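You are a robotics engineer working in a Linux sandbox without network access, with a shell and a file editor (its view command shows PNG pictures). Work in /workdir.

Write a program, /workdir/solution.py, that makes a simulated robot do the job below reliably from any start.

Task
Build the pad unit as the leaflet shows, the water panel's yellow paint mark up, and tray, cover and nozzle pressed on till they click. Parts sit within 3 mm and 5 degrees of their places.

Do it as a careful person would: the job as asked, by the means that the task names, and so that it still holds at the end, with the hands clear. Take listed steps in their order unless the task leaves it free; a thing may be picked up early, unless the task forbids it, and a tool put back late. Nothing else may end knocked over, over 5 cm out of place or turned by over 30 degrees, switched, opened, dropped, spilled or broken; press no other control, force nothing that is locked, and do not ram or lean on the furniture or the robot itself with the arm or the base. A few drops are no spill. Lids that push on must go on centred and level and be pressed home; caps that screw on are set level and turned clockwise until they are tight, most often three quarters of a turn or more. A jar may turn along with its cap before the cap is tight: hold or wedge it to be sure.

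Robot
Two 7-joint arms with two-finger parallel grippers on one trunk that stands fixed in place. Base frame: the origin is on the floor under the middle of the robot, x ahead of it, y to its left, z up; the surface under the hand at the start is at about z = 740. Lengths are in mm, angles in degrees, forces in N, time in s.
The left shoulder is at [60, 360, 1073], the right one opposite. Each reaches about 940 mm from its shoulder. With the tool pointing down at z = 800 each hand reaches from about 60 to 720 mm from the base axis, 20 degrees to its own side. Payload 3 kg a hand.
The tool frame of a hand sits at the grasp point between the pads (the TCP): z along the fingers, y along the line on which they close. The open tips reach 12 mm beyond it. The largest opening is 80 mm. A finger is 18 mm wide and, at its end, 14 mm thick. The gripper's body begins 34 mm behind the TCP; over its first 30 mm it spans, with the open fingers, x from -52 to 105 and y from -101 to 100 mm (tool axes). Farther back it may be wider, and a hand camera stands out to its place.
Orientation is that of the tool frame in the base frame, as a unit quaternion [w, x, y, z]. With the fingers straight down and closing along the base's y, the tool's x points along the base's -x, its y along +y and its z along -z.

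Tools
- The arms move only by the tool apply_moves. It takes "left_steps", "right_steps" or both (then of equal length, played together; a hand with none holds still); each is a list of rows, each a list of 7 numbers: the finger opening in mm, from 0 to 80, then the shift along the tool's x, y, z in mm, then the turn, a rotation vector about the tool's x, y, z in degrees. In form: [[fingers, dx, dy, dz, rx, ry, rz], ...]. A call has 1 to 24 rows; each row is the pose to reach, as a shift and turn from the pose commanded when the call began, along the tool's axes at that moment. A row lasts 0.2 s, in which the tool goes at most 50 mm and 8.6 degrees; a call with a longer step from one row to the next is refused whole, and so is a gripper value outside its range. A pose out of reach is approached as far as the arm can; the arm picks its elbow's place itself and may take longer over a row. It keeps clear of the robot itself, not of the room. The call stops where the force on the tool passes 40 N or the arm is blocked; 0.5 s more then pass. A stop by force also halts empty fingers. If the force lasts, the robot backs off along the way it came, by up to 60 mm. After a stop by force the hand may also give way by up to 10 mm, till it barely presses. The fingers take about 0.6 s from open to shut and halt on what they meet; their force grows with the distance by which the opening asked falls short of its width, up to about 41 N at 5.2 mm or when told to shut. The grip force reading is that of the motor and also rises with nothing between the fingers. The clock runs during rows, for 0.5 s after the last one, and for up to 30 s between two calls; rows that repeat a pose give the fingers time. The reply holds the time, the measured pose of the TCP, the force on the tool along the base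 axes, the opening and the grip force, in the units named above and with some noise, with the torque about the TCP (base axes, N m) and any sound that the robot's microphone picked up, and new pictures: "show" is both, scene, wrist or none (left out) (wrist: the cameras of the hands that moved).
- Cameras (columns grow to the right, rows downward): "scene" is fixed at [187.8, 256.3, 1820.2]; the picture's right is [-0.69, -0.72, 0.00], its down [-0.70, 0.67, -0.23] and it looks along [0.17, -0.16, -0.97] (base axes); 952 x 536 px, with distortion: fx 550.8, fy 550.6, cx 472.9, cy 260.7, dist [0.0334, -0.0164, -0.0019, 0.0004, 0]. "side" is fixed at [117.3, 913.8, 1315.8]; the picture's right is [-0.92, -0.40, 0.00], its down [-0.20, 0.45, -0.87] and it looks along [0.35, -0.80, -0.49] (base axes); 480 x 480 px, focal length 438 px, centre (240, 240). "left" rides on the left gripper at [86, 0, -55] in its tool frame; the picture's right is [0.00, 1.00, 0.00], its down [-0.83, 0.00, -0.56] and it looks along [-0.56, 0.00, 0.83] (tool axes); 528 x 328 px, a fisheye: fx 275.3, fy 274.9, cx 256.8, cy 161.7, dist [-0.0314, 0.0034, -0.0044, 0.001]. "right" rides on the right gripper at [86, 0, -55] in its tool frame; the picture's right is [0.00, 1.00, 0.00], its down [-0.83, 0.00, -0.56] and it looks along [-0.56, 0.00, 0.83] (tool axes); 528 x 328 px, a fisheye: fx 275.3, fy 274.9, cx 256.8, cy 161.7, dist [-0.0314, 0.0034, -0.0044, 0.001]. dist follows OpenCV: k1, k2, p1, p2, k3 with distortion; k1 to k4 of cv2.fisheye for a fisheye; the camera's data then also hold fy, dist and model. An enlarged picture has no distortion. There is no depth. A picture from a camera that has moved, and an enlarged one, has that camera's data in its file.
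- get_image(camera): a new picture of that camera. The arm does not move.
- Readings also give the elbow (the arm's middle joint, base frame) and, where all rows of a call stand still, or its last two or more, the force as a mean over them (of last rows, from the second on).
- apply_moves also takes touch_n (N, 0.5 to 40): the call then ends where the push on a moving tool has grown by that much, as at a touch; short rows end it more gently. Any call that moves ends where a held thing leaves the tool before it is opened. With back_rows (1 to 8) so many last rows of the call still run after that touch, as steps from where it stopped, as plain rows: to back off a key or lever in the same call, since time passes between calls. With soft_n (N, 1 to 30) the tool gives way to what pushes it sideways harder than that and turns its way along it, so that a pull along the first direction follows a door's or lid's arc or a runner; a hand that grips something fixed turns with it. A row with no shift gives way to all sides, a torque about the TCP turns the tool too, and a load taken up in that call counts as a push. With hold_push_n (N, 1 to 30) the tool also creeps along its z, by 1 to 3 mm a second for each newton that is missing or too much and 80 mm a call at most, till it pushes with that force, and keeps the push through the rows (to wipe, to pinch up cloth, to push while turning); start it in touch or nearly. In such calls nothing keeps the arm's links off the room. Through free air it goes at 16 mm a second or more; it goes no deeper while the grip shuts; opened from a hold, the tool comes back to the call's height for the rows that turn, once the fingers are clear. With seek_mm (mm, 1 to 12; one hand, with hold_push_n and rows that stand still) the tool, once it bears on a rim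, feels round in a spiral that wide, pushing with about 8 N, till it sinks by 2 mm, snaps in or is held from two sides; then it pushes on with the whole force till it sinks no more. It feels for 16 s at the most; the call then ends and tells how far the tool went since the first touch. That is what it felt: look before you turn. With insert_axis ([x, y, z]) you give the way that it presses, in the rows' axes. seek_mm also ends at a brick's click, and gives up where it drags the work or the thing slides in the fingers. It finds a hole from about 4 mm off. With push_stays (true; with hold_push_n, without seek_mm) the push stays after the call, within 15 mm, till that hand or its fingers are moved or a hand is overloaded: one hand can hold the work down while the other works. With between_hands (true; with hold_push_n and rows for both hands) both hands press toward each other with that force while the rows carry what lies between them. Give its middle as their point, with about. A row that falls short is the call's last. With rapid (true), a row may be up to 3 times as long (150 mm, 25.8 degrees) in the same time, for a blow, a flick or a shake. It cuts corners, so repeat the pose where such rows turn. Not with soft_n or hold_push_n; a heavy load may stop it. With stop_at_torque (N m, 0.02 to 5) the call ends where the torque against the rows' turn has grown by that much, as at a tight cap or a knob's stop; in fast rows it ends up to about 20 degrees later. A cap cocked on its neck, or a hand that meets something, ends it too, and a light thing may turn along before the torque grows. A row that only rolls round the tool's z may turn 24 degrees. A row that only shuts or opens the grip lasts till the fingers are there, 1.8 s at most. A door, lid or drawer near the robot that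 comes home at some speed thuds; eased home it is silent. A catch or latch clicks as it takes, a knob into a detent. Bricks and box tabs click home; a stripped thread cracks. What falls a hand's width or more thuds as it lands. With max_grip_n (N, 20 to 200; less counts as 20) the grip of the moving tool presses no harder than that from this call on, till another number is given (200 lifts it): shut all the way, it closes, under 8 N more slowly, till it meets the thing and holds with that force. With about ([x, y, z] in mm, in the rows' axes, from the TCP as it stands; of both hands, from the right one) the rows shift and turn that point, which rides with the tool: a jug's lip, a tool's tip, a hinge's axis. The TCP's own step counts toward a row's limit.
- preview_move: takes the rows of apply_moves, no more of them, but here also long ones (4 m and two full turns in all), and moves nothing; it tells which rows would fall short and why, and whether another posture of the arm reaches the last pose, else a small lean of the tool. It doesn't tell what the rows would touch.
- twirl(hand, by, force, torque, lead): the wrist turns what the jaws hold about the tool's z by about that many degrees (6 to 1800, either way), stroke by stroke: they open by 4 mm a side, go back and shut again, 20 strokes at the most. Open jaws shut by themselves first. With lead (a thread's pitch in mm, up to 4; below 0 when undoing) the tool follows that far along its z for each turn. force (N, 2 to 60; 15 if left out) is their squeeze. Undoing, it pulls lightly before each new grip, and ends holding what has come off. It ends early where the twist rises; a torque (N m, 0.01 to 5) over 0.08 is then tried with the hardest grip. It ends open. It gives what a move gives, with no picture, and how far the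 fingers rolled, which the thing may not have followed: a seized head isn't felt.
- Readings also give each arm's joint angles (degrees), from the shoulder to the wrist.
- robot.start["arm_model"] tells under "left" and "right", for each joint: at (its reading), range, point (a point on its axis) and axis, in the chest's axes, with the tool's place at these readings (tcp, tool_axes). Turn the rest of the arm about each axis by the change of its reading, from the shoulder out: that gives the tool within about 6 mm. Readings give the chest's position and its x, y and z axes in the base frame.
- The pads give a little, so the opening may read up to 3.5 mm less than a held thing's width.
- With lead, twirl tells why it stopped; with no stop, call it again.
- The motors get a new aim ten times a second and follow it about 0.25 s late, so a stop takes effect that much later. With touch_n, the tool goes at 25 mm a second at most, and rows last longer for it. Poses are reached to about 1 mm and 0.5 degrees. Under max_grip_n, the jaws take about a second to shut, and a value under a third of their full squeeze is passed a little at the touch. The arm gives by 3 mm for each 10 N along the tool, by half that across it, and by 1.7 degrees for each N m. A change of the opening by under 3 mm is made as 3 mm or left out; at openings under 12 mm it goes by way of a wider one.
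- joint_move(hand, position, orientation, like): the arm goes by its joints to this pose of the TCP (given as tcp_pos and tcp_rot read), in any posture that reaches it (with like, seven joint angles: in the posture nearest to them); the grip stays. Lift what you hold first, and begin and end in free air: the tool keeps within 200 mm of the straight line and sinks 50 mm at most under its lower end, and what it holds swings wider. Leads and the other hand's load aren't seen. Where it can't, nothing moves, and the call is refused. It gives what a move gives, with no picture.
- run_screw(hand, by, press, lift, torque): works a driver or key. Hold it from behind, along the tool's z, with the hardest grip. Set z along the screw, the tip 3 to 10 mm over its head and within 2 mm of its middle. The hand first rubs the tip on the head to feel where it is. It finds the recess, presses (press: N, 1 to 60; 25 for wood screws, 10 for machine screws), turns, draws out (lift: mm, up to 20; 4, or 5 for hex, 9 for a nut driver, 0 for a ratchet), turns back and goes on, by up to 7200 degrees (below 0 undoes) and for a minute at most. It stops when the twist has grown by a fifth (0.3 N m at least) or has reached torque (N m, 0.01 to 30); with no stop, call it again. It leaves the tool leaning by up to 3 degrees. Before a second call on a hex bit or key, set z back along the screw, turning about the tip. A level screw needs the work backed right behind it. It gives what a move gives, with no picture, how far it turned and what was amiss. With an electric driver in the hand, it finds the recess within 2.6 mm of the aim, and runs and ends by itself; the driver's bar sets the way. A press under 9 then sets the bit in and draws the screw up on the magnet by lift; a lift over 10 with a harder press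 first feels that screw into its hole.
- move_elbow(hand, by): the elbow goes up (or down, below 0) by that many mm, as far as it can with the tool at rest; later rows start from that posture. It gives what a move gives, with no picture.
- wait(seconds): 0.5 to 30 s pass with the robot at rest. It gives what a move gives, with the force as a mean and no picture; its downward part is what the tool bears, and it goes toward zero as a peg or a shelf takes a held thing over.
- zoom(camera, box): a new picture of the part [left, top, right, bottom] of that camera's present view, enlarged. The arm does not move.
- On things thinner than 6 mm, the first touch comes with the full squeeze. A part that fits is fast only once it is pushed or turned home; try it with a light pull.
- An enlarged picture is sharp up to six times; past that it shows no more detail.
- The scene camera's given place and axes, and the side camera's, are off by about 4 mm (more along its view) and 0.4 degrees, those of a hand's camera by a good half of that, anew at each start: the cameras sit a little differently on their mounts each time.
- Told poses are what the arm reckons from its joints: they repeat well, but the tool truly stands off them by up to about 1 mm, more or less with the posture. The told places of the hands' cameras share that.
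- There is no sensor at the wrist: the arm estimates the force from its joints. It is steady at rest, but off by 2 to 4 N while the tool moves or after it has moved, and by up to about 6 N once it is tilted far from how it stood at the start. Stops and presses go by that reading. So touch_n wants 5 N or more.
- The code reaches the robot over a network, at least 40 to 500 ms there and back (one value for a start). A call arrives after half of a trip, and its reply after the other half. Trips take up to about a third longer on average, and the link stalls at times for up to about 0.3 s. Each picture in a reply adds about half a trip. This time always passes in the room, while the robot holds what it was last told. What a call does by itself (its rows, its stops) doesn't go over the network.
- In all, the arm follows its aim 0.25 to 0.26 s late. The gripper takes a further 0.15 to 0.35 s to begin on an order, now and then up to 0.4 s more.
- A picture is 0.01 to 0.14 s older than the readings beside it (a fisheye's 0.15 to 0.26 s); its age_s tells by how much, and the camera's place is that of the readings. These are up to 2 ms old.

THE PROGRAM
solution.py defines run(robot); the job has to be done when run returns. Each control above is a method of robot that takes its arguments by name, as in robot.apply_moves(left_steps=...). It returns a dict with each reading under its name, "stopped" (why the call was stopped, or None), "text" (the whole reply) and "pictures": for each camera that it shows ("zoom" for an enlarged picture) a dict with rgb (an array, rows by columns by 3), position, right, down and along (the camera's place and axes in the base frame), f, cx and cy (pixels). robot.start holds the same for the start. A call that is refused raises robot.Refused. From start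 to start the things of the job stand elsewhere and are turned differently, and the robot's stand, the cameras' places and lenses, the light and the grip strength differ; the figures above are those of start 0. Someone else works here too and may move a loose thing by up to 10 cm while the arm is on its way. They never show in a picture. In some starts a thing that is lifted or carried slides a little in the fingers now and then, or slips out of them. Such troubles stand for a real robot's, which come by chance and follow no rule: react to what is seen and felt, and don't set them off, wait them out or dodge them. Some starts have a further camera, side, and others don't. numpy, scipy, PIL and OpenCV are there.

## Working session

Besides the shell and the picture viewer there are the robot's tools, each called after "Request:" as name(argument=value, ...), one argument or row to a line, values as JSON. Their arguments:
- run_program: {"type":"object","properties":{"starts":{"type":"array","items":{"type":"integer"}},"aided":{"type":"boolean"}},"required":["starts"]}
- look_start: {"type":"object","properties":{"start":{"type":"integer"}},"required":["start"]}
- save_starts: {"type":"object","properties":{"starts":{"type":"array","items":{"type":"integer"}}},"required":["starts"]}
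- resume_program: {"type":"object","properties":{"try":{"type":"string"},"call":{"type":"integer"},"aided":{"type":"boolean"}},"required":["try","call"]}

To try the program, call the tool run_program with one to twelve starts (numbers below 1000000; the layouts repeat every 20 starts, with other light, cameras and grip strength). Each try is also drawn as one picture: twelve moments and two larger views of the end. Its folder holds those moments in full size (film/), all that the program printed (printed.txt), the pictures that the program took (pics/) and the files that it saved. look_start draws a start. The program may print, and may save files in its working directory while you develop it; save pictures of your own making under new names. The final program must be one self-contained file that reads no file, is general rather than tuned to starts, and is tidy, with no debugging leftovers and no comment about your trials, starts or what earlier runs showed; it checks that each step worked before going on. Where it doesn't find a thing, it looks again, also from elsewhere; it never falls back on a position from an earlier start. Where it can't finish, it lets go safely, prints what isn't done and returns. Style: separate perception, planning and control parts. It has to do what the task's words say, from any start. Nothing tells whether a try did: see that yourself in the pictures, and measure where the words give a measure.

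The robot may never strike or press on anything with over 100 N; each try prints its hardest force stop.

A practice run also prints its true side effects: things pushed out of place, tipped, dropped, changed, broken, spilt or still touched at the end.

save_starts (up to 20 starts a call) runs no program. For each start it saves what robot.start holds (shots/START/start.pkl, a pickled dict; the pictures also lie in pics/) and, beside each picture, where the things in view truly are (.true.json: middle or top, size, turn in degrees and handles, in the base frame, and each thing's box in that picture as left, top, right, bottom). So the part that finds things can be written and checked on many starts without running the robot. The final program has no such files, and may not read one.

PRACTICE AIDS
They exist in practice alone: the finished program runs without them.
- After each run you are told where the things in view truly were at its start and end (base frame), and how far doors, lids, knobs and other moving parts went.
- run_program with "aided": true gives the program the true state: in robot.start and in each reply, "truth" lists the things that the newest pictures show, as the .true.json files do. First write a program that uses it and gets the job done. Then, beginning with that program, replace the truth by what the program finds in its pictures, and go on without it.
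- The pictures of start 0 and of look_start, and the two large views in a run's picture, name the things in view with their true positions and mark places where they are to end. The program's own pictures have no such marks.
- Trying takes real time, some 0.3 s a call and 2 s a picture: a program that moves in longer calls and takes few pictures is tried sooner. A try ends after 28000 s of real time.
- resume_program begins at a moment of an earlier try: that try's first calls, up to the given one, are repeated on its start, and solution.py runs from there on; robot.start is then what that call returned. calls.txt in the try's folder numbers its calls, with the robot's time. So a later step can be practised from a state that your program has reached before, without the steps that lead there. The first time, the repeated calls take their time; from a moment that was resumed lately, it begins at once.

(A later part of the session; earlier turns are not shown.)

```bash
cd /workdir; cat src/44_search.py src/46_eyes.py
```

```text
# ==================================================================================================
# Perception: searching the bench by colour and rough shape
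# ==================================================================================================

CELL = 3.0
GROUND = np.stack(np.meshgrid(np.arange(150, 900, CELL), np.arange(-680, 720, CELL), 0, indexing="ij"), 3)[:, :, 0]
SOFTNESS = np.array([0.3, 0.18, 0.06, 0.3])     # of the limits of a colour
EVEN = np.array([0.58, 0.08, 0.06])             # how much the tints of the bare bench vary, shadows and all
LEAST_MATCH = 0.35
LEAST_VIEW = 0.4      # the share of a part's outline that must be in view to tell whether it is there,
WHOLE_VIEW = 0.8      # and which way up it lies


class Overview:
    """A picture of the bench, with its colours taken relative to the board's wood."""

    def __init__(self, world, picture):
        self.picture, self.view = picture, world[picture.camera]
        pixels = picture.project(self.view, GROUND + BOARD_TOP * Z)
        own, shown = picture.tints(0.75), picture.shows(pixels)
        ground = look_up(own, pixels)
        if BASE in world:
            self.off_board = world.off_board(GROUND)
            wooden = shown & (self.off_board < 1)
        else:
            self.off_board = np.zeros(shown.shape)
            wooden = shown & (ground[..., WARM] > np.percentile(ground[..., WARM], 15) + 0.3)
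        if wooden.sum() < 300:
            raise Trouble("the board is not in view")
        self.surface = GROUND + (BOARD_TOP - BOARD_THICKNESS * (self.off_board > 0))[..., None] * Z
        scale = picture.f / (self.view[2, 3] - BOARD_TOP)
        self.traits = np.dstack([own - np.median(ground[wooden], 0), picture.roughness(max(scale, 1.5))])

    def evidence(self, limits, height, known):
        """Over the ground: 1 where this colour shows at this height, -1 where another does, and 0 where
        the robot or one of the known solids is in the way."""
        inside = np.minimum(self.traits - limits[:, 0], limits[:, 1] - self.traits) / SOFTNESS
        fits = np.clip(inside + 0.5, 0, 1).prod(2).astype(np.float32)
        points, eye = GROUND + (BOARD_TOP + height) * Z, self.view[:3, 3]
        pixels = self.picture.project(self.view, points)
        sparse = points[1::3, 1::3]
        beyond = eye + (sparse - eye) * (eye[2] - BOARD_TOP) / (eye[2] - BOARD_TOP - height)
        hidden = (self.picture.screens + known).hide(eye, beyond.reshape(-1, 3)).reshape(sparse.shape[:2])
        seen = cv2.resize(1 - hidden.astype(np.float32), GROUND.shape[1::-1]) * self.picture.shows(pixels)
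        return (2 * look_up(fits, pixels)[..., 0] - 1) * seen


def stencil(body):
    """Weights that reward a colour on the body's footprint and punish it round about."""
    height = np.ptp(body.corners[:, 2])
    gap = 2 + 0.15 * min(height, 60)
    count = int((np.linalg.norm(body.corners[:, :2], axis=1).max() + gap + 15) / CELL)
    steps = np.arange(-count, count + 1) * CELL
    points = np.stack(np.meshgrid(steps, steps, -1, indexing="ij"), 3).reshape(-1, 3)
    footprint = body.hide(1e6 * Z, points, 0).reshape(len(steps), -1)
    away = ndimage.distance_transform_edt(~footprint) * CELL
    ring = (away > gap) & (away < gap + 13)
    return (footprint / footprint.sum() - 0.6 * ring / ring.sum()).astype(np.float32)


def guesses(overview, part, rest, known, count):
    """The likeliest poses of a part that lies this way up, by its colour; those on the board come first."""
    body, found, best = part.outline.body.at(rest), [], []
    top, weights = body.corners[:, 2].max(), stencil(body)
    evidence = np.mean([overview.evidence(part.outline.colour, top * share, known)
                        for share in ((0.25, 0.85) if top > 100 else (0.6,))], 0).astype(np.float32)
    period = 360 / len(part.turns) if abs(rest[2, 2]) > 0.9 else 360
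    middle = (len(weights) // 2,) * 2
    for yaw in np.linspace(0, period, int(np.ceil(period / max(130 / middle[0], 1.5))), endpoint=False):
        turned = cv2.warpAffine(weights, cv2.getRotationMatrix2D(middle, yaw, 1), weights.shape)
        match = cv2.filter2D(evidence, -1, turned, borderType=cv2.BORDER_CONSTANT) - overview.off_board / 150
        peaks = np.argwhere((match == cv2.dilate(match, np.ones((15, 15)))) & (match > LEAST_MATCH))
        found += [(match[i, j], shift(*overview.surface[i, j]) @ turn(Z, yaw) @ rest) for i, j in peaks]
    for _, T in sorted(found, key=lambda one: -one[0]):
        if not any(alike(part, either, other, 25, 35) for other in best for either in either_way(part, T)):
            best.append(T)
            DEV.setdefault('match', []).append(round(float(_), 2))  #D
        if len(best) == count:
            break
    return best


def share_in_view(world, picture, part):
    """How much of a part's outline is in a picture and not hidden by other things."""
    view, alone = world[picture.camera], World()
    alone.place(part, world[part], spread(0, 0))
    shown, whole = (visible_pieces(scene, part, view[:3, 3], screens)[0][:, 0]
                    for scene, screens in ((world, picture.screens), (alone, Solids())))
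    return picture.shows(picture.project(view, shown)).sum() / len(whole)


def is_bare(world, picture, plot):
    """Tells whether a picture shows nothing but even bench on a plot."""
    view, corners = world[picture.camera], plot.corners
    points = np.stack(np.meshgrid(*np.linspace(corners.min(0), corners.max(0), 50).T[:2], -BOARD_THICKNESS), 3)
    points = apply(world.board, points.reshape(-1, 3))
    pixels = picture.project(view, points)
    seen = picture.shows(pixels) & ~(picture.screens + world.solids().grown(8)).hide(view[:3, 3], points)
    if seen.mean() < 0.75:
        return False
    low, high = np.percentile(look_up(picture.tints(1.5), pixels[seen]), (0.5, 99.5), axis=0)
    return bool((high - low < EVEN).all())


def either_way(part, T):
    """The pose, and for a part whose ends differ by little, the same end for end."""
    return [T, T @ part.outline.reversal] if part.outline.token else [T]


def other_rests(world, part):
    """The other ways up in which a long part might lie at the same spot."""
    T = world[part]
    spot = pose((*apply(T, part.solids.middle[:3, 3])[:2], world.board[2, 3])) @ axes(Z, T[:3, 1])
    poses = [spot @ turn(Z, angle) @ rest
             for rest in part.rests for angle in ((0,) if abs(rest[2, 2]) > 0.9 else (0, 180))]
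    return [other for other in poses if angle_between(other[:3, 2], T[:3, 2]) > 20]


def distinction(world, picture, part, T):
    """How clearly the picture shows the token of a part at this pose; NaN if that place is not in view."""
    if not part.outline.token:
        return 0.0
    lines, tint = part.outline.token
    view, points = world[picture.camera], apply(T, lines)
    pixels = picture.project(view, points)
    if not picture.shows(pixels).all() or picture.screens.hide(view[:3, 3], points.reshape(-1, 3)).any():
        return np.nan
    return look_up(picture.tints(1.5), pixels)[..., tint].std(1).max()


# ==================================================================================================
# Perception: looking
# ==================================================================================================

SCENE_ERROR = spread((4, 4, 12), 0.4)
SCENE_DRIFT = spread((1.5, 1.5, 4), 0.08)          # stands for its lens's errors, from one region to the next
MOUNT_ERROR = spread((1.4, 1.4, 2.5), 0.22)
REST_ERROR = spread(0.3, 0.15)
ARM_BULK = 15.0                                    # by which an arm may hide more than its model does
BY_SIZE = (FRAME, PANEL, COVER, TRAY, STRAINER, NOZZLE)


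class Eyes:
    """Takes pictures and brings the world into line with them."""

    def __init__(self, link, world, hands):
        self.link, self.world, self.hands = link, world, hands
        self.lenses = link.readings["pictures"]
        self.sureness = {}       # that a part's ends have been told apart rightly
        self.mirages = []        # parts and places at which the scene camera alone is not believed
        scene = self.lenses["scene"]
        world.place("scene", pose(scene["position"]) @ axes(scene["along"], np.array(scene["down"])), SCENE_ERROR)
        for hand in hands:
            world.place(hand.name, CAMERA_MOUNT, MOUNT_ERROR, hand.tool)

    def screens(self, camera):
        """What of the robot may be in a camera's way."""
        bodies = (gripper_solids(hand.width).at(hand.pose) if hand.name == camera else hand.solids(ARM_BULK)
                  for hand in self.hands)
        return sum(bodies, Solids()).grown(2)

    def size(self, camera):
        return np.array(self.lenses[camera]["rgb"].shape[1::-1], float)

    def pixels(self, camera, points):
        """Roughly where points lie in a camera's own picture, and the pixels to a millimetre there."""
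        lens, local = self.lenses[camera], apply(inv(self.world[camera]), points)
        angle = np.arctan2(np.linalg.norm(local[:, :2], axis=1), local[:, 2])[:, None]
        radius = np.tan(angle.clip(0, 1.3)) if camera == "scene" else angle
        return (unit(local[:, :2]) * radius * lens["f"] + [lens["cx"], lens["cy"]],
                lens["f"] / np.linalg.norm(local, axis=1, keepdims=True))

    def frame(self, camera, points, margin):
        """The corners of the part of a camera's picture that holds these points."""
        pixels, scale = self.pixels(camera, points)
        low = (pixels - margin * scale - 5).min(0).clip(0, self.size(camera) - 40)
        return np.array([low, (pixels + margin * scale + 5).max(0).clip(low + 40, self.size(camera))])

    def in_sight(self, camera, part):
        """The points of a part's outline that a camera should show."""
        points = visible_pieces(self.world, part, self.world[camera][:3, 3], self.screens(camera))[0][:, 0]
        pixels = self.pixels(camera, points)[0]
        return points[((pixels > 0) & (pixels < self.size(camera))).all(1)]

    def picture(self, camera, frame):
        if not self.link.at_rest:
            self.link.call("wait", seconds=0.5)
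        reply = self.link.call("zoom", camera=camera, box=np.ravel(frame).tolist())
        return Picture(reply["pictures"]["zoom"], camera, self.screens(camera))

    def track(self, pictures, parts):
        result = explain(self.world, pictures, parts)
        dev_fit(self, 'track', self.world, pictures, parts, result)  #D
        self.world.take_over(result.world)

    def follow(self, pictures, part, others, motion, frame, least=LEAST_SUPPORT):
        """Brings a part up to date that may have moved. Tells how well it shows; 0 if it does not."""
        result = follow(self.world, pictures, part, others, motion, frame, least)
        dev_fit(self, 'follow', self.world, pictures, [part, *others], result, motion, frame)  #D
        if result:
            self.world.take_over(result.world)
        return result.support[part] if result else 0.0

    def calibrate(self, hand):
        """Finds how a hand's camera sits on its mount, from the finger pads in its picture."""
        pads = Part("pads", Solids(), pads_outline(hand.width))
        picture = self.picture(hand.name, self.frame(hand.name, pads.outline.body.at(hand.pose).corners, 6))
        picture.screens = Solids()
        self.world.place(pads, pose(), spread(0.1, 0), hand.tool)
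        self.track([picture], [pads])
        self.world.forget(pads)

    def identify(self, camera, part, candidates, least=FAIR_SUPPORT):
        """Looks closely at guessed poses of a part, and keeps the one that its edges bear out."""
        trials = []
        for guess in candidates:
            corners = part.solids.at(guess).corners
            mm, degrees = 6 + np.ptp(corners[:, 2]) / 30, 1 + 400 / np.linalg.norm(np.ptp(corners[:, :2], axis=0))
            picture = self.picture(camera, self.frame(camera, corners, 2 * mm))
            for T in either_way(part, guess):
                trial = self.world.copy()
                trial.suppose(part, T, flat(mm, degrees) + REST_ERROR)
                result = fit(trial, [picture], [part])
                dev_fit(self, 'identify', trial, [picture], [part], result)  #D
                place = result.world[part]
                support = (result.support[part] - result.world.off_board(place[:3, 3]) / 250
                           - max(0, LEAST_VIEW - share_in_view(result.world, picture, part)))
                if camera == "scene" and self.is_mirage(part, place):
                    support = 0.0
                log('   in view %.2f support %.2f' % (share_in_view(result.world, picture, part), support))  #D
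                token = np.nan_to_num(distinction(result.world, picture, part, place))
                trials.append((token, support, result.world, picture))
                log('   distinction %.3f' % trials[-1][0]) if part.outline.token else None  #D
            if max(support for _, support, *_ in trials) >= max(SURE_SUPPORT, least):
                break
        trials = [trial for trial in trials if trial[1] >= least]
        if trials:
            _, most, best, _ = max(trials, key=lambda one: one[1])
            rivals = [one for one in trials if one[1] > most - 0.15 and abs(one[2][part] - best[part])[2, 2] < 0.3]
            _, _, trial, picture = max(rivals, key=lambda one: one[:2])
            self.world.take_over(trial)
            self.sureness[part] = 0.0
            self.tell_ends(picture, part)
        return bool(trials)

    def tell_ends(self, picture, part):
        """Turns a lying part end for end if, by all pictures so far, its token is at the other end."""
        if part.outline.reversible and part.lies_as_usual(self.world[part]):
            own, other = either_way(part, self.world[part])
            lead = distinction(self.world, picture, part, own) - distinction(self.world, picture, part, other)
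            self.sureness[part] = self.sureness.get(part, 0.0) + np.nan_to_num(lead)
            log('   ends', part.name, '%.3f %.3f' % (lead, self.sureness[part]))  #D
            if self.sureness[part] < 0:
                self.sureness[part] *= -1
                self.world.suppose(part, other, flat(1, 1) + REST_ERROR)

    def disbelieve(self, part):
        """Forgets where a part lies, since it may have been mistaken for something else."""
        self.mirages.append((part, self.world[part]))
        self.world.forget(part)

    def is_mirage(self, part, place):
        return any(other is part and apart(place, T)[0] < 20 for other, T in self.mirages)

    def locate(self, camera, part):
        """Finds a lying part where it was, or nearly so. Tells whether it is there, as far as can be seen."""
        solids = part.solids.at(self.world[part])
        picture = self.picture(camera, self.frame(camera, solids.corners, 10))
        least = FAIR_SUPPORT if np.ptp(solids.corners, axis=0).max() < 100 else LEAST_SUPPORT
        support = self.follow([picture], part, [], flat(1.5, 1), solids.middle, least)
        in_view = share_in_view(self.world, picture, part)
        if not support:
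            return camera == "scene" and in_view < LEAST_VIEW
        if part is NOZZLE and support < SURE_SUPPORT:
            self.identify(camera, part, [self.world[part]])
        if part is TRAY and support < SURE_SUPPORT and camera != "scene" and in_view > WHOLE_VIEW:
            self.identify(camera, part, other_rests(self.world, part), max(support + 0.1, GOOD_SUPPORT))
        self.tell_ends(picture, part)
        return True

    def overview(self, camera):
        frame = [(0, 0), self.size(camera)]
        if BASE in self.world:
            frame = self.frame(camera, box(*BOARD_SIZE, (0, 100)).at(self.world.board).corners, 60)
        return Overview(self.world, self.picture(camera, frame))

    def find_base(self, camera):
        """Finds the board by its colour, and the base on it. Tells whether they are there."""
        boards = guesses(self.overview(camera), BOARD, pose(), Solids(), 2)
        return self.identify(camera, BASE, [nearest_turn(BOARD, board, pose()) @ BASE_ON_BOARD for board in boards])

    def survey(self, camera, parts):
        """Looks for these loose parts, where they were or anywhere else. Returns those not found."""
        missing = [part for part in BY_SIZE if part in parts and not (part in self.world and self.locate(camera, part))]
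        overview = self.overview(camera) if missing else None
        for part in missing.copy():
            others = (other.outline.body.at(self.world[other]) for other in self.world.parts if other not in missing)
            known = sum(others, Solids()).grown(3)
            if self.identify(camera, part, (T for rest in part.rests for T in guesses(overview, part, rest, known, 3))):
                missing.remove(part)
        return missing

    def register(self):
        """Finds with the hands' cameras where the board that the scene camera shows stands to the arms."""
        self.world.loosen(["scene", BASE], spread((12, 12, 0), (0, 0, 0.5)), self.world[BASE])
        whole = box(*BOARD_SIZE, (0, 260)).at(self.world.board)
        self.track(self.close_ups([hand.name for hand in self.hands], self.world.parts, [whole], 40), self.world.parts)

    def look_behind_board(self):
        """Finds where nothing stands on the bench behind the board."""
        picture = self.picture("scene", self.frame("scene", sum(PLOTS, Solids()).at(self.world.board).corners, 0))
        self.world.taken_plots = [plot for plot in PLOTS if not is_bare(self.world, picture, plot)]
        log('plots taken', [plot.corners[0, 1] for plot in self.world.taken_plots])  #D

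    def close_ups(self, cameras, parts, regions, margin):
        """Pictures of what each camera can see of the parts in the first region, and in the others
        where that shows them much larger."""
        pictures = []
        for camera in cameras:
            points, frames = np.concatenate([self.in_sight(camera, part) for part in parts]), []
            for region in regions:
                inside = points[region.distances(points).min(0) < 0]
                if len(inside) > 5:
                    frame = self.frame(camera, inside, margin)
                    if not frames or np.ptp(frames[0], axis=0).max() > 1.7 * max(np.ptp(frame, axis=0).max(), 88):
                        frames.append(frame)
            pictures += [self.picture(camera, frame) for frame in frames]
        return pictures

    def inspect(self, cameras, part, motion, frame):
        """Finds a part again that may have moved so about this frame; at the unit, together with what is to bear it.

        Tells how well the part shows; 0 if it does not."""
        in_unit = self.world.over_seat(part)
        T, bearers = self.world[part], bearers_of(part) if in_unit else []
        regions = [part.solids.grown(55 if in_unit else 5).at(T)]
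        if in_unit and part.foot[1]:
            mouth = shift(z=part.depth) @ self.world.seat(part)
            regions += [box(50, 30, 35).at(mouth @ shift(0, end * part.foot[1], part.foot[2])) for end in (-1, 1)]
        pictures = self.close_ups(cameras, [part, *bearers], regions, 8)
        for bearer in bearers:
            self.world.unsettle(bearer)
        if "scene" in cameras:
            self.world.loosen(["scene"], SCENE_DRIFT, self.world["scene"])
        return self.follow(pictures, part, bearers, motion, frame)

    def gauge_panel(self, camera):
        """Measures from straight above where the panel stands in the frame. Tells whether both ends showed."""
        seat, bearers = self.world.seat(PANEL), bearers_of(PANEL)
        regions = [box(30, span, (123, 150)).at(seat) for span in ((-100, -138), (100, 138), 138)]
        pictures = [self.picture(camera, self.frame(camera, region.corners, 12)) for region in regions]
        for bearer in bearers:
            self.world.unsettle(bearer)
        self.track(pictures, bearers)
        near, far = (panel_end(self.world, picture, end) for picture, end in zip(pictures, (-1, 1)))
        log('gauge', near, far)  #D
        if abs(far[1] - near[1] - 247) > 4 or abs(far[0] - near[0]) > 6:
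            return False
        found = self.world.seat(PANEL) @ shift(*(near + far) / 2) @ axes(Z, np.r_[far - near, 0])
        self.world.suppose(PANEL, found, flat(0.5, 0.3) + REST_ERROR)
        log('gauged', dev_truth(self.world, PANEL), dev_truth(self.world, FRAME))  #D
        return True

    def gauge_roll(self, camera):
        """Measures how far the nozzle, which is held by its round barrel, has rolled in the fingers."""
        picture = self.picture(camera, self.frame(camera, NOZZLE.solids.at(self.world[NOZZLE]).corners, 5))
        roll = nut_roll(self.world, picture)
        log('roll', roll, dev_truth(self.world, NOZZLE))  #D
        self.world.move(NOZZLE, turn(Z, roll))
        return roll

    def judge_of_views(self, holder, helper, sink):
        """A function that tells how much doubt a view from the helper would leave about the held part's
        feet, once the holder has gone down by `sink` mm."""
        part, trial, down = holder.load, self.world.copy(), shift(z=-sink)
        parts, screens = [part, *bearers_of(part)], holder.solids(ARM_BULK).grown(2).at(down)
        trial.local[trial.carrier[holder.tool]] = down @ holder.told
        trial.loosen([part], holder.grasp.slip, trial[holder.tool])
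        trial.loosen([SUPPORT[part]], flat(1, 0.3), trial[SUPPORT[part]])
        trial = foresee(trial, trial[holder.name], gripper_solids(holder.width).grown(2).at(trial[holder.tool]), parts)
        fingers = gripper_solids(helper.width).grown(2).at(inv(CAMERA_MOUNT))
        feet = apply(trial[part], part.feet)

        def judge(view):
            doubt = foresee(trial, view, screens + fingers.at(view), parts).doubt(part, SUPPORT[part], feet)
            return np.linalg.norm(doubt * [1, 1, 0.5])
        return judge
```

```bash
cd /workdir; cat src/70_job.py
```

```text
# ==================================================================================================
# The job
# ==================================================================================================

ATTEMPTS = 10         # at each part
AWKWARD = 11.0        # the cost of a plan from which on the part is first moved to a better place
TOUCH, PRESS = 8.0, 30.0
CAMERAS = (*SIDES, "scene")
MISHAPS = (Trouble, ValueError, LookupError)      # the last two come of a picture with too little in it


class Job:
    def __init__(self, robot):
        self.world = World()
        self.link = Link(robot, self.world)
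        self.hands = [Hand(self.link, self.world, name) for name in SIDES]
        self.planner = Planner(self.world, self.hands)
        self.eyes = Eyes(self.link, self.world, self.hands)
        self.plan = None         # by which the part in hand was picked up
        self.source = None       # where it lay
        self.errand = False      # it was picked up only to be laid down another way
        self.failures = 0        # at putting it in with this grip
        self.corrections = 0     # how often it has been taken up again to set it better
        self.dropped = False

    @property
    def holder(self):
        return next((hand for hand in self.hands if hand.load), None)

    # ---- Moving about ----

    def go(self, hand, posture):
        """Takes an arm to a posture, by another route if the robot does not follow the first."""
        snags = []
        while len(snags) < 3:
            snag = hand.follow(self.planner.route(hand, posture, snags))
            if snag is None:
                return
            snags.append(snag)
        raise Refusal(f"the {hand.name} arm did not get where it was sent")

    def travel(self, hand, tool, near=None):
        """Takes the hand through free air to a tool pose, in a posture near the given one."""
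        q, margin = self.planner.postures(hand.arm, tool[None]) if near is None else hand.arm.solve(tool[None], near)
        if margin[0] < 0:
            raise Trouble(f"the {hand.name} hand cannot reach there")
        if np.greater(apart(hand.pose, tool), (4, 3)).any() or np.abs(hand.joints - q[0]).max() > 30:
            self.go(hand, q[0])

    def travel_to_any(self, hand, postures):
        """Takes the hand to the first of these postures that it can get to. Tells whether it did."""
        for q in postures[:4]:
            with suppress(Refusal):
                self.go(hand, q)
                return True
        return False

    def withdraw(self, hand):
        target = self.planner.way_out(hand)
        if target is not None:
            hand.line(target)

    def park(self, hand):
        self.travel(hand, shift(400, 540 * hand.side, 1200) @ DOWN)
        hand.set_fingers(80)

    def park_both(self):
        """Parks the hands, the one that is farther over on its own side first."""
        for hand in sorted(self.hands, key=lambda hand: -hand.side * hand.pose[1, 3]):
            self.park(hand)

    # ---- Finding the parts ----

    def lookouts(self):
        """Yields cameras that look at the board: the scene camera, then a hand's from place after place."""
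        self.park_both()
        yield "scene"
        for x, y in ((-60, -200), (-60, 200), (60, -300), (60, 300), (-100, 0), (120, 0)):
            spot = apply(self.world.board if BASE in self.world else shift(500, 0, BOARD_TOP), (x, y, 0))
            hand = self.hands[int(spot[1] < 0)]
            self.park(self.planner.other(hand))
            views = self.planner.viewpoints(hand, spot, (330, 400, 480), (65, 85), lambda view: view[2, 2] * 20)
            if self.travel_to_any(hand, views):
                yield hand.name

    def get_ready(self):
        for hand in self.hands:
            hand.line(shift(z=max(0, 1150 - hand.aim[2, 3])) @ hand.aim, 0.5)
        self.park_both()
        for hand in self.hands:
            self.eyes.calibrate(hand)
        if not any(map(self.eyes.find_base, self.lookouts())):
            raise Trouble("the base was not found")
        self.eyes.survey("scene", ORDER)
        self.eyes.register()
        self.eyes.look_behind_board()

    def search(self, wanted):
        """Looks for all loose parts, and goes on looking for those whose place is not known."""
        missing = [part for part in ORDER if part not in self.world.mounted]
        for camera in self.lookouts():
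            self.eyes.survey(camera, missing)
            missing = [part for part in missing if part not in self.world]
            if not missing:
                break
        if wanted in missing:
            raise Trouble(f"the {wanted.name} was not found")

    # ---- Picking up and putting down ----

    def stays_put(self, hand, part, tolerance):
        """Looks at a part that the hand is about to grasp. Tells whether it is where it was, as far as can be seen."""
        before = self.world[part]
        if len(self.eyes.in_sight(hand.name, part)) < 8:
            log('out of sight')  #D
            return True
        if self.eyes.survey(hand.name, [part]):
            self.eyes.disbelieve(part)
            raise Trouble(f"the {part.name} is no longer where it was")
        if len(self.planner.equal_turns(part)) > 8:
            self.world.local[part] = inv(self.world[BASE]) @ pose(self.world[part][:3, 3], before[:3, :3])
        corners = part.solids.corners
        moved = np.linalg.norm(apply(self.world[part], corners) - apply(before, corners), axis=1).max()
        log('moved by %.1f' % moved)  #D
        return moved < tolerance

    def approach(self, hand, tool, opening):
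        hand.set_fingers(opening)
        hand.line(tool @ shift(z=-45))
        if hand.feel([tool], TOUCH) and hand.feel([tool], 1.5 * TOUCH):
            raise Trouble("the fingers met something on the way to a part")

    def get_to(self, part, plan):
        """Brings the open fingers to a part. Leaves it, and tells so, if it has been moved meanwhile."""
        hand = plan.hand
        stance, opening = plan.grasp.stance(True)
        self.planner.tried.append(self.world[part] @ stance)
        self.park(self.planner.other(hand))
        hand.set_fingers(80)
        self.travel(hand, self.world[part] @ stance @ shift(z=-BACK_OFF), plan.pick)
        if not self.stays_put(hand, part, 8):
            return False
        self.approach(hand, self.world[part] @ stance, opening)
        if not self.stays_put(hand, part, 4):
            self.withdraw(hand)
            return False
        hand.line(self.world[part] @ stance)
        return True

    def lay_hold(self, part, plan):
        """Grips a part. Tells whether it was still there."""
        if not self.get_to(part, plan):
            return False
        self.plan, self.failures, self.dropped, self.errand = plan, 0, False, False
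        plan.hand.grip(part, plan.grasp)
        return True

    def pick(self, part, plan, errand=False):
        """Picks a part up from the board. Tells whether it was still there to be picked."""
        hand = plan.hand
        if not self.lay_hold(part, plan):
            return False
        self.source, self.errand = self.world[part], errand
        hand.line(shift(z=10) @ hand.aim)
        hand.line(hand.aim @ shift(z=10 - BACK_OFF))
        self.eyes.inspect([hand.name], part, hand.grasp.slip, hand.pose)
        return True

    def let_go(self, hand):
        hand.release()
        hand.line(hand.aim @ shift(z=-BACK_OFF))

    def put_down(self, hand, place, near=None):
        part = hand.load
        self.travel(hand, shift(z=SET_DOWN) @ place @ inv(hand.held), near)
        self.eyes.inspect([hand.name], part, hand.grasp.slip, hand.pose)
        hand.line(shift(z=12) @ place @ inv(hand.held))
        hand.feel([shift(z=-20) @ hand.aim], 6, 2)
        self.let_go(hand)
        self.world.suppose(part, place, flat(2, 2) + REST_ERROR)

    def pass_on(self, hand, plan):
        """Lets the other hand take the load."""
        part = hand.load
        dev_plan('second', part, plan)  #D
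        if not plan:
            raise Trouble(f"the {part.name} cannot be handed over")
        plan.hand.set_fingers(80)
        self.travel(plan.hand, self.world[part] @ plan.grasp.tool @ shift(z=-BACK_OFF), plan.pick)
        self.watch(hand)
        self.approach(plan.hand, self.world[part] @ plan.grasp.tool, plan.grasp.opening)
        plan.hand.grip(part, plan.grasp)
        self.let_go(hand)

    def find_anew(self, part):
        self.world.forget(part)
        self.search(part)

    def make_room(self, part):
        """Slides a part that cannot be got at to where it has more room."""
        plan = part.rim and self.planner.slide(part)
        dev_plan('slide', part, plan or None)  #D
        if not plan:
            self.eyes.disbelieve(part)
            raise Trouble(f"there is no room to grasp the {part.name}")
        hand = plan.hand
        if self.get_to(part, plan):
            if hand.feel([shift(z=-45) @ hand.aim], TOUCH, 2):
                path = [between(pose(), plan.target, share) @ hand.aim for share in np.linspace(0, 1, MAX_ROWS) ** 1.5]
                hand.play(path, hold_push_n=0.75 * TOUCH, touch_n=3 * TOUCH)
            hand.line(shift(z=BACK_OFF) @ hand.aim)
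            self.find_anew(part)

    def tip_upright(self, part, plan):
        """Tips a part that lies on its side back upright."""
        if self.get_to(part, plan):
            plan.hand.feel([step @ plan.hand.aim for step in righting(part, self.world[part])[1]], 1.5 * TOUCH)
            plan.hand.line(shift(z=BACK_OFF) @ plan.hand.aim)
            self.find_anew(part)

    def turn_over(self, part, plan):
        """Passes a part that lies upside down from one hand to the other, and sets it down upright."""
        places = self.planner.free_places(part)
        if self.pick(part, plan, errand=True):
            hand, helper = plan.hand, self.planner.other(plan.hand)
            place, posture = self.planner.meeting(hand)
            self.travel(hand, place @ inv(hand.held), posture)
            onward = self.planner.transfer(part, part.grasps, [helper], places, SET_DOWN)
            self.pass_on(hand, onward)
            self.source = onward.target
            self.park(hand)
            self.put_down(helper, onward.target, onward.place)
            self.find_anew(part)

    def set_upright(self, part):
        """Does the next thing toward setting a fallen part upright."""
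        plan = self.planner.handling(part, self.world[part])
        dev_plan('upright', part, plan)  #D
        if not plan:
            self.make_room(part)
        elif self.world[part][2, 2] < 0:
            self.turn_over(part, plan)
        else:
            self.tip_upright(part, plan)

    def take(self, part):
        """Picks a part up in a grasp that serves to mount it, after moving it to a better place if need be."""
        moves = 0
        for _ in range(7):
            if part.rim and not part.lies_as_usual(self.world[part]):
                self.set_upright(part)
                continue
            plan, aside = self.planner.transfer(part, part.grasps, self.hands, *self.planner.seats(part)), None
            dev_plan('plan', part, plan)  #D
            if part.spare_grasps and (not plan or (plan.cost > AWKWARD and not moves)):
                places = self.planner.free_places(part)
                aside = self.planner.transfer(part, part.spare_grasps, self.hands, places, SET_DOWN)
                dev_plan('aside', part, aside)  #D
            if aside and (not plan or aside.cost < plan.cost - 1):
                if self.pick(part, aside, errand=True):
                    self.put_down(aside.hand, aside.target, aside.place)
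                    self.stays_put(aside.hand, part, 0)
                    moves += 1
            elif not plan:
                self.make_room(part)
            elif self.pick(part, plan):
                return
        raise Trouble(f"the {part.name} could not be picked up")

    # ---- Mounting ----

    def holding(self, hand, height, deviation=pose()):
        """The tool's pose that holds the load at this height over its seat."""
        part = hand.load
        seat = (between(*self.world.places(part), 0.5) if hand.grasp.second
                else nearest_turn(part, self.world.seat(part), self.plan.target))
        return shift(z=height) @ seat @ deviation @ inv(hand.held)

    def post_watch(self, hand, height):
        """Takes the other hand to where its camera best shows how the load, at this height, stands to the unit."""
        part, helper = hand.load, self.planner.other(hand)
        now = self.world.feet_offsets(part)[:, 2].mean()
        down = shift(z=-min(now, 200))
        swept = hand.solids().at(down) + hand.solids().at(shift(*-BACK_OFF * hand.pose[:3, 2]) @ down)
        mouth = apply(self.world.seat(part), (0, 0, part.depth + part.foot[2]))
        doubt = self.eyes.judge_of_views(hand, helper, now - height)
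        helper.set_fingers(80)
        views = self.planner.viewpoints(helper, mouth, np.array([150, 210, 290]) + 0.7 * part.foot[1], (8, 28, 48, 65),
                                        lambda view: 12 * doubt(view), swept)
        self.travel_to_any(helper, views)

    def watch(self, hand):
        """Looks at how the load stands to the unit."""
        if not self.eyes.inspect(CAMERAS, hand.load, hand.grasp.slip, hand.pose):
            raise Trouble(f"the {hand.load.name} cannot be seen in the {hand.name} hand")
        dev_state(self, hand.load)  #D

    def line_up(self, hand, height):
        """Lowers the load to this height over its seat, and sees to it that it is in line there."""
        for _ in range(3):
            now = max(self.world.feet_offsets(hand.load)[:, 2].mean(), height)
            if hand.feel([self.holding(hand, now), self.holding(hand, height)], TOUCH):
                raise Trouble(f"the {hand.load.name} met something on its way down")
            self.watch(hand)
            if np.less(apart(hand.aim, self.holding(hand, height)), (2, 1)).all():
                return
        raise Trouble(f"the {hand.load.name} could not be lined up")

    def thread(self, hand):
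        """Enters a load that is held by one end, and sees to it that both ends have gone in."""
        part = hand.load
        path = [self.holding(hand, part.depth, step) for step in threading(part, hand.grasp)]
        if hand.feel(path, TOUCH):
            raise Trouble(f"the {part.name} met something as it went in")
        self.watch(hand)
        if self.world.feet_offsets(part)[:, 2].max() > part.depth - 7:
            raise Trouble(f"an end of the {part.name} has not gone in")

    def hand_over(self, hand):
        """Lets the other hand take the load, which stands in the unit, by its upper edge."""
        part, helper = hand.load, self.planner.other(hand)
        self.line_up(hand, HAND_OVER)
        plan = self.planner.reach(part, self.world[part], part.second_grasps, [helper], shift(z=-HAND_OVER))
        self.pass_on(hand, plan)

    def is_down(self, part):
        """Tells whether a part is on its seat, or so near it that it only needs pressing home."""
        limit = min(12 if part.clicks else 7, part.depth - 3)
        return self.link.clicked or self.world.feet_offsets(part)[:, 2].max() < limit

    def lower(self, hand):
        """Lowers the load onto its seat, and presses it home if it is to click."""
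        part = hand.load
        now = self.world.feet_offsets(part)[:, 2].mean()
        self.link.clicked = False
        hand.feel([self.holding(hand, now)] * 2 + [self.holding(hand, -9)], TOUCH, 2)
        log('down', np.round(self.world.feet_offsets(part).mean(0), 1), self.link.clicked, hand._reading('wrist_force'))  #D
        if part.clicks and not self.link.clicked and self.is_down(part):
            hand.feel([shift(z=-30) @ hand.aim], PRESS, 1.26)
            log('press', np.round(self.world.feet_offsets(part).mean(0), 1), self.link.clicked, hand._reading('wrist_force'))  #D
        if not self.link.clicked:
            self.watch(hand)
        if not self.is_down(part):
            raise Trouble(f"the {part.name} has not gone down to its seat")

    def insert(self):
        """Takes the part in hand into the unit and lets go of it there."""
        hand = self.holder
        part = hand.load
        if not hand.grasp.second:
            self.travel(hand, self.holding(hand, part.depth + HOVER), self.plan.place)
            self.eyes.inspect([hand.name], part, hand.grasp.slip, hand.pose)
            self.post_watch(hand, part.depth + 5)
            self.watch(hand)
            self.line_up(hand, part.depth + 5)
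            if part is NOZZLE and self.failures < 2 and abs(self.eyes.gauge_roll(hand.name)) > 4:
                raise Trouble("the nozzle has rolled in the fingers")
            if abs(hand.grasp.tool[1, 3]) > 100:
                self.thread(hand)
            elif part.depth > 30:
                self.line_up(hand, part.depth - 15)
            if part.second_grasps:
                self.hand_over(hand)
                hand = self.holder
        if hand.grasp.second:
            self.post_watch(hand, 15)
            self.watch(hand)
            self.line_up(hand, 15)
        self.lower(hand)
        self.let_go(hand)

    def look_over(self, part):
        """Looks at a part that has been left in the unit, if need be from elsewhere. Tells whether it is there."""
        needed, motion = (GOOD_SUPPORT, spread((4, 4, 10), 3)) if self.dropped else (LEAST_SUPPORT, spread(1.2, 0.5))
        for hand in (None, *self.hands):
            if hand:
                self.park(self.planner.other(hand))
                middle = part.solids.at(self.world[part]).middle[:3, 3]
                views = self.planner.viewpoints(hand, middle, (250, 350), (28, 48, 65), lambda view: 5 * view[2, 2])
                self.travel_to_any(hand, views)
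            if self.eyes.inspect(CAMERAS, part, motion, self.world[part]) >= needed or self.link.clicked:
                return True
        return False

    def gauge_panel(self):
        """Looks at the panel from straight above its middle, since from there its ragged ends mislead alike."""
        seat = self.world.seat(PANEL)
        top = apply(seat, (0, 0, -PANEL.foot[2]))
        for hand in sorted(self.hands, key=lambda hand: np.linalg.norm(hand.pose[:3, 3] - top)):
            self.park(self.planner.other(hand))
            hand.set_fingers(80)
            views = self.planner.viewpoints(hand, top, (230,), (89,), lambda view: 8 * abs(view[:3, 0] @ seat[:3, 0]))
            if self.travel_to_any(hand, views) and self.eyes.gauge_panel(hand.name):
                return

    def sits_well(self, part):
        if part is PANEL and self.is_down(part):
            self.gauge_panel()
        log('miss', part.name, '%.1f' % self.world.miss(part))  #D
        return self.is_down(part) and self.world.miss(part) < part.tolerance + 0.5 * self.corrections

    def press_home(self, part):
        """Presses on a part with the fingertips."""
        plan = self.planner.reach(part, self.world[part], part.pushes, self.hands)
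        dev_plan('push', part, plan)  #D
        if plan:
            hand, tool = plan.hand, self.world[part] @ plan.grasp.tool
            self.park(self.planner.other(hand))
            self.travel(hand, tool @ shift(z=-BACK_OFF), plan.pick)
            hand.set_fingers(plan.grasp.opening)
            hand.line(shift(z=15) @ tool)
            hand.feel([shift(z=-25) @ tool], PRESS + 5, 1.1)
            log('pushed', np.round(twist(inv(tool) @ hand.pose), 1), self.link.clicked, hand._reading('wrist_force'))  #D
            hand.line(shift(z=BACK_OFF / 2) @ tool)

    def take_again(self, part):
        """Lays hold of a part that stands in the unit."""
        self.corrections += 1
        plan = self.planner.reach(part, self.world[part], part.second_grasps or part.grasps, self.hands)
        dev_plan('again', part, plan)  #D
        if plan:
            self.lay_hold(part, replace(plan, target=self.world[part], place=plan.pick))

    def mount(self, part):
        """Does what is still to be done for a part to sit in its place."""
        if not self.holder and not self.world.over_seat(part):
            self.search(part)
            self.take(part)
        if self.holder:
            self.insert()
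        if not self.look_over(part):
            self.world.forget(part)
            raise Trouble(f"the {part.name} is not in the unit")
        dev_state(self, part, 'FINAL', self.link.clicked)  #D
        if part.clicks and not self.link.clicked and self.is_down(part):
            self.press_home(part)
        if not (self.link.clicked if part.clicks else self.sits_well(part)):
            self.take_again(part)
            raise Trouble(f"the {part.name} did not {'click' if part.clicks else 'sit well'}")
        self.world.note_mounted(part)

    # ---- Getting over trouble ----

    def get_clear(self):
        """Takes the hands away from what they are near, and a load out of the unit."""
        if self.holder and self.link.clicked and self.world.over_seat(self.holder.load):
            self.let_go(self.holder)
        holder = self.holder
        for hand in self.hands:
            if hand is not holder:
                self.withdraw(hand)
        if holder and self.world.over_seat(holder.load):
            with suppress(Refusal):
                self.park(self.planner.other(holder))
            height = 25 if holder.grasp.second else holder.load.depth + HOVER
            rise = height - self.world.feet_offsets(holder.load)[:, 2].min()
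            holder.line(shift(z=max(0, rise)) @ holder.aim, 0.15)
        elif holder:
            self.withdraw(holder)

    def put_back(self):
        """Sets down what a hand holds: where it came from, or in the unit if it already stands there."""
        hand = self.holder
        if hand and hand.grasp.second:
            hand.feel([shift(z=-2 * HAND_OVER) @ hand.aim], TOUCH, 2)
            self.let_go(hand)
        elif hand:
            self.park(self.planner.other(hand))
            self.put_down(hand, self.source)

    def recover(self, trouble):
        self.get_clear()
        if isinstance(trouble, Slip) and not self.holder:
            self.dropped = True
            self.park_both()
            if self.world.over_seat(trouble.part):
                self.world.suppose(trouble.part, self.world.nearest_seat(trouble.part), looseness(trouble.part))
            else:
                self.world.forget(trouble.part)
        self.failures += 1
        if self.failures >= 3 or self.errand:
            self.put_back()

    def persist(self, step, *arguments):
        """Does a step, and after any trouble gets the hands clear and does it again."""
        trouble = None
        for _ in range(ATTEMPTS):
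            try:
                if trouble:
                    self.recover(trouble)
                return step(*arguments)
            except MISHAPS as new_trouble:
                if not isinstance(new_trouble, Trouble): traceback.print_exc(file=LOG)  #D
                trouble = new_trouble
                print(f"Trouble: {trouble}.")
                log('TROUBLE', trouble)  #D
        raise trouble

    def run(self):
        try:
            self.persist(self.get_ready)
            for part in ORDER:
                self.corrections, self.link.clicked = 0, False
                self.persist(self.mount, part)
        except MISHAPS:
            print("Not mounted:", ", ".join(part.name for part in ORDER if part not in self.world.mounted))
            for step in (self.get_clear, self.put_back):
                with suppress(*MISHAPS):
                    step()
        else:
            print("The pad unit is built.")
        with suppress(*MISHAPS):
            self.persist(self.park_both)


def run(robot):
    Job(robot).run()
```

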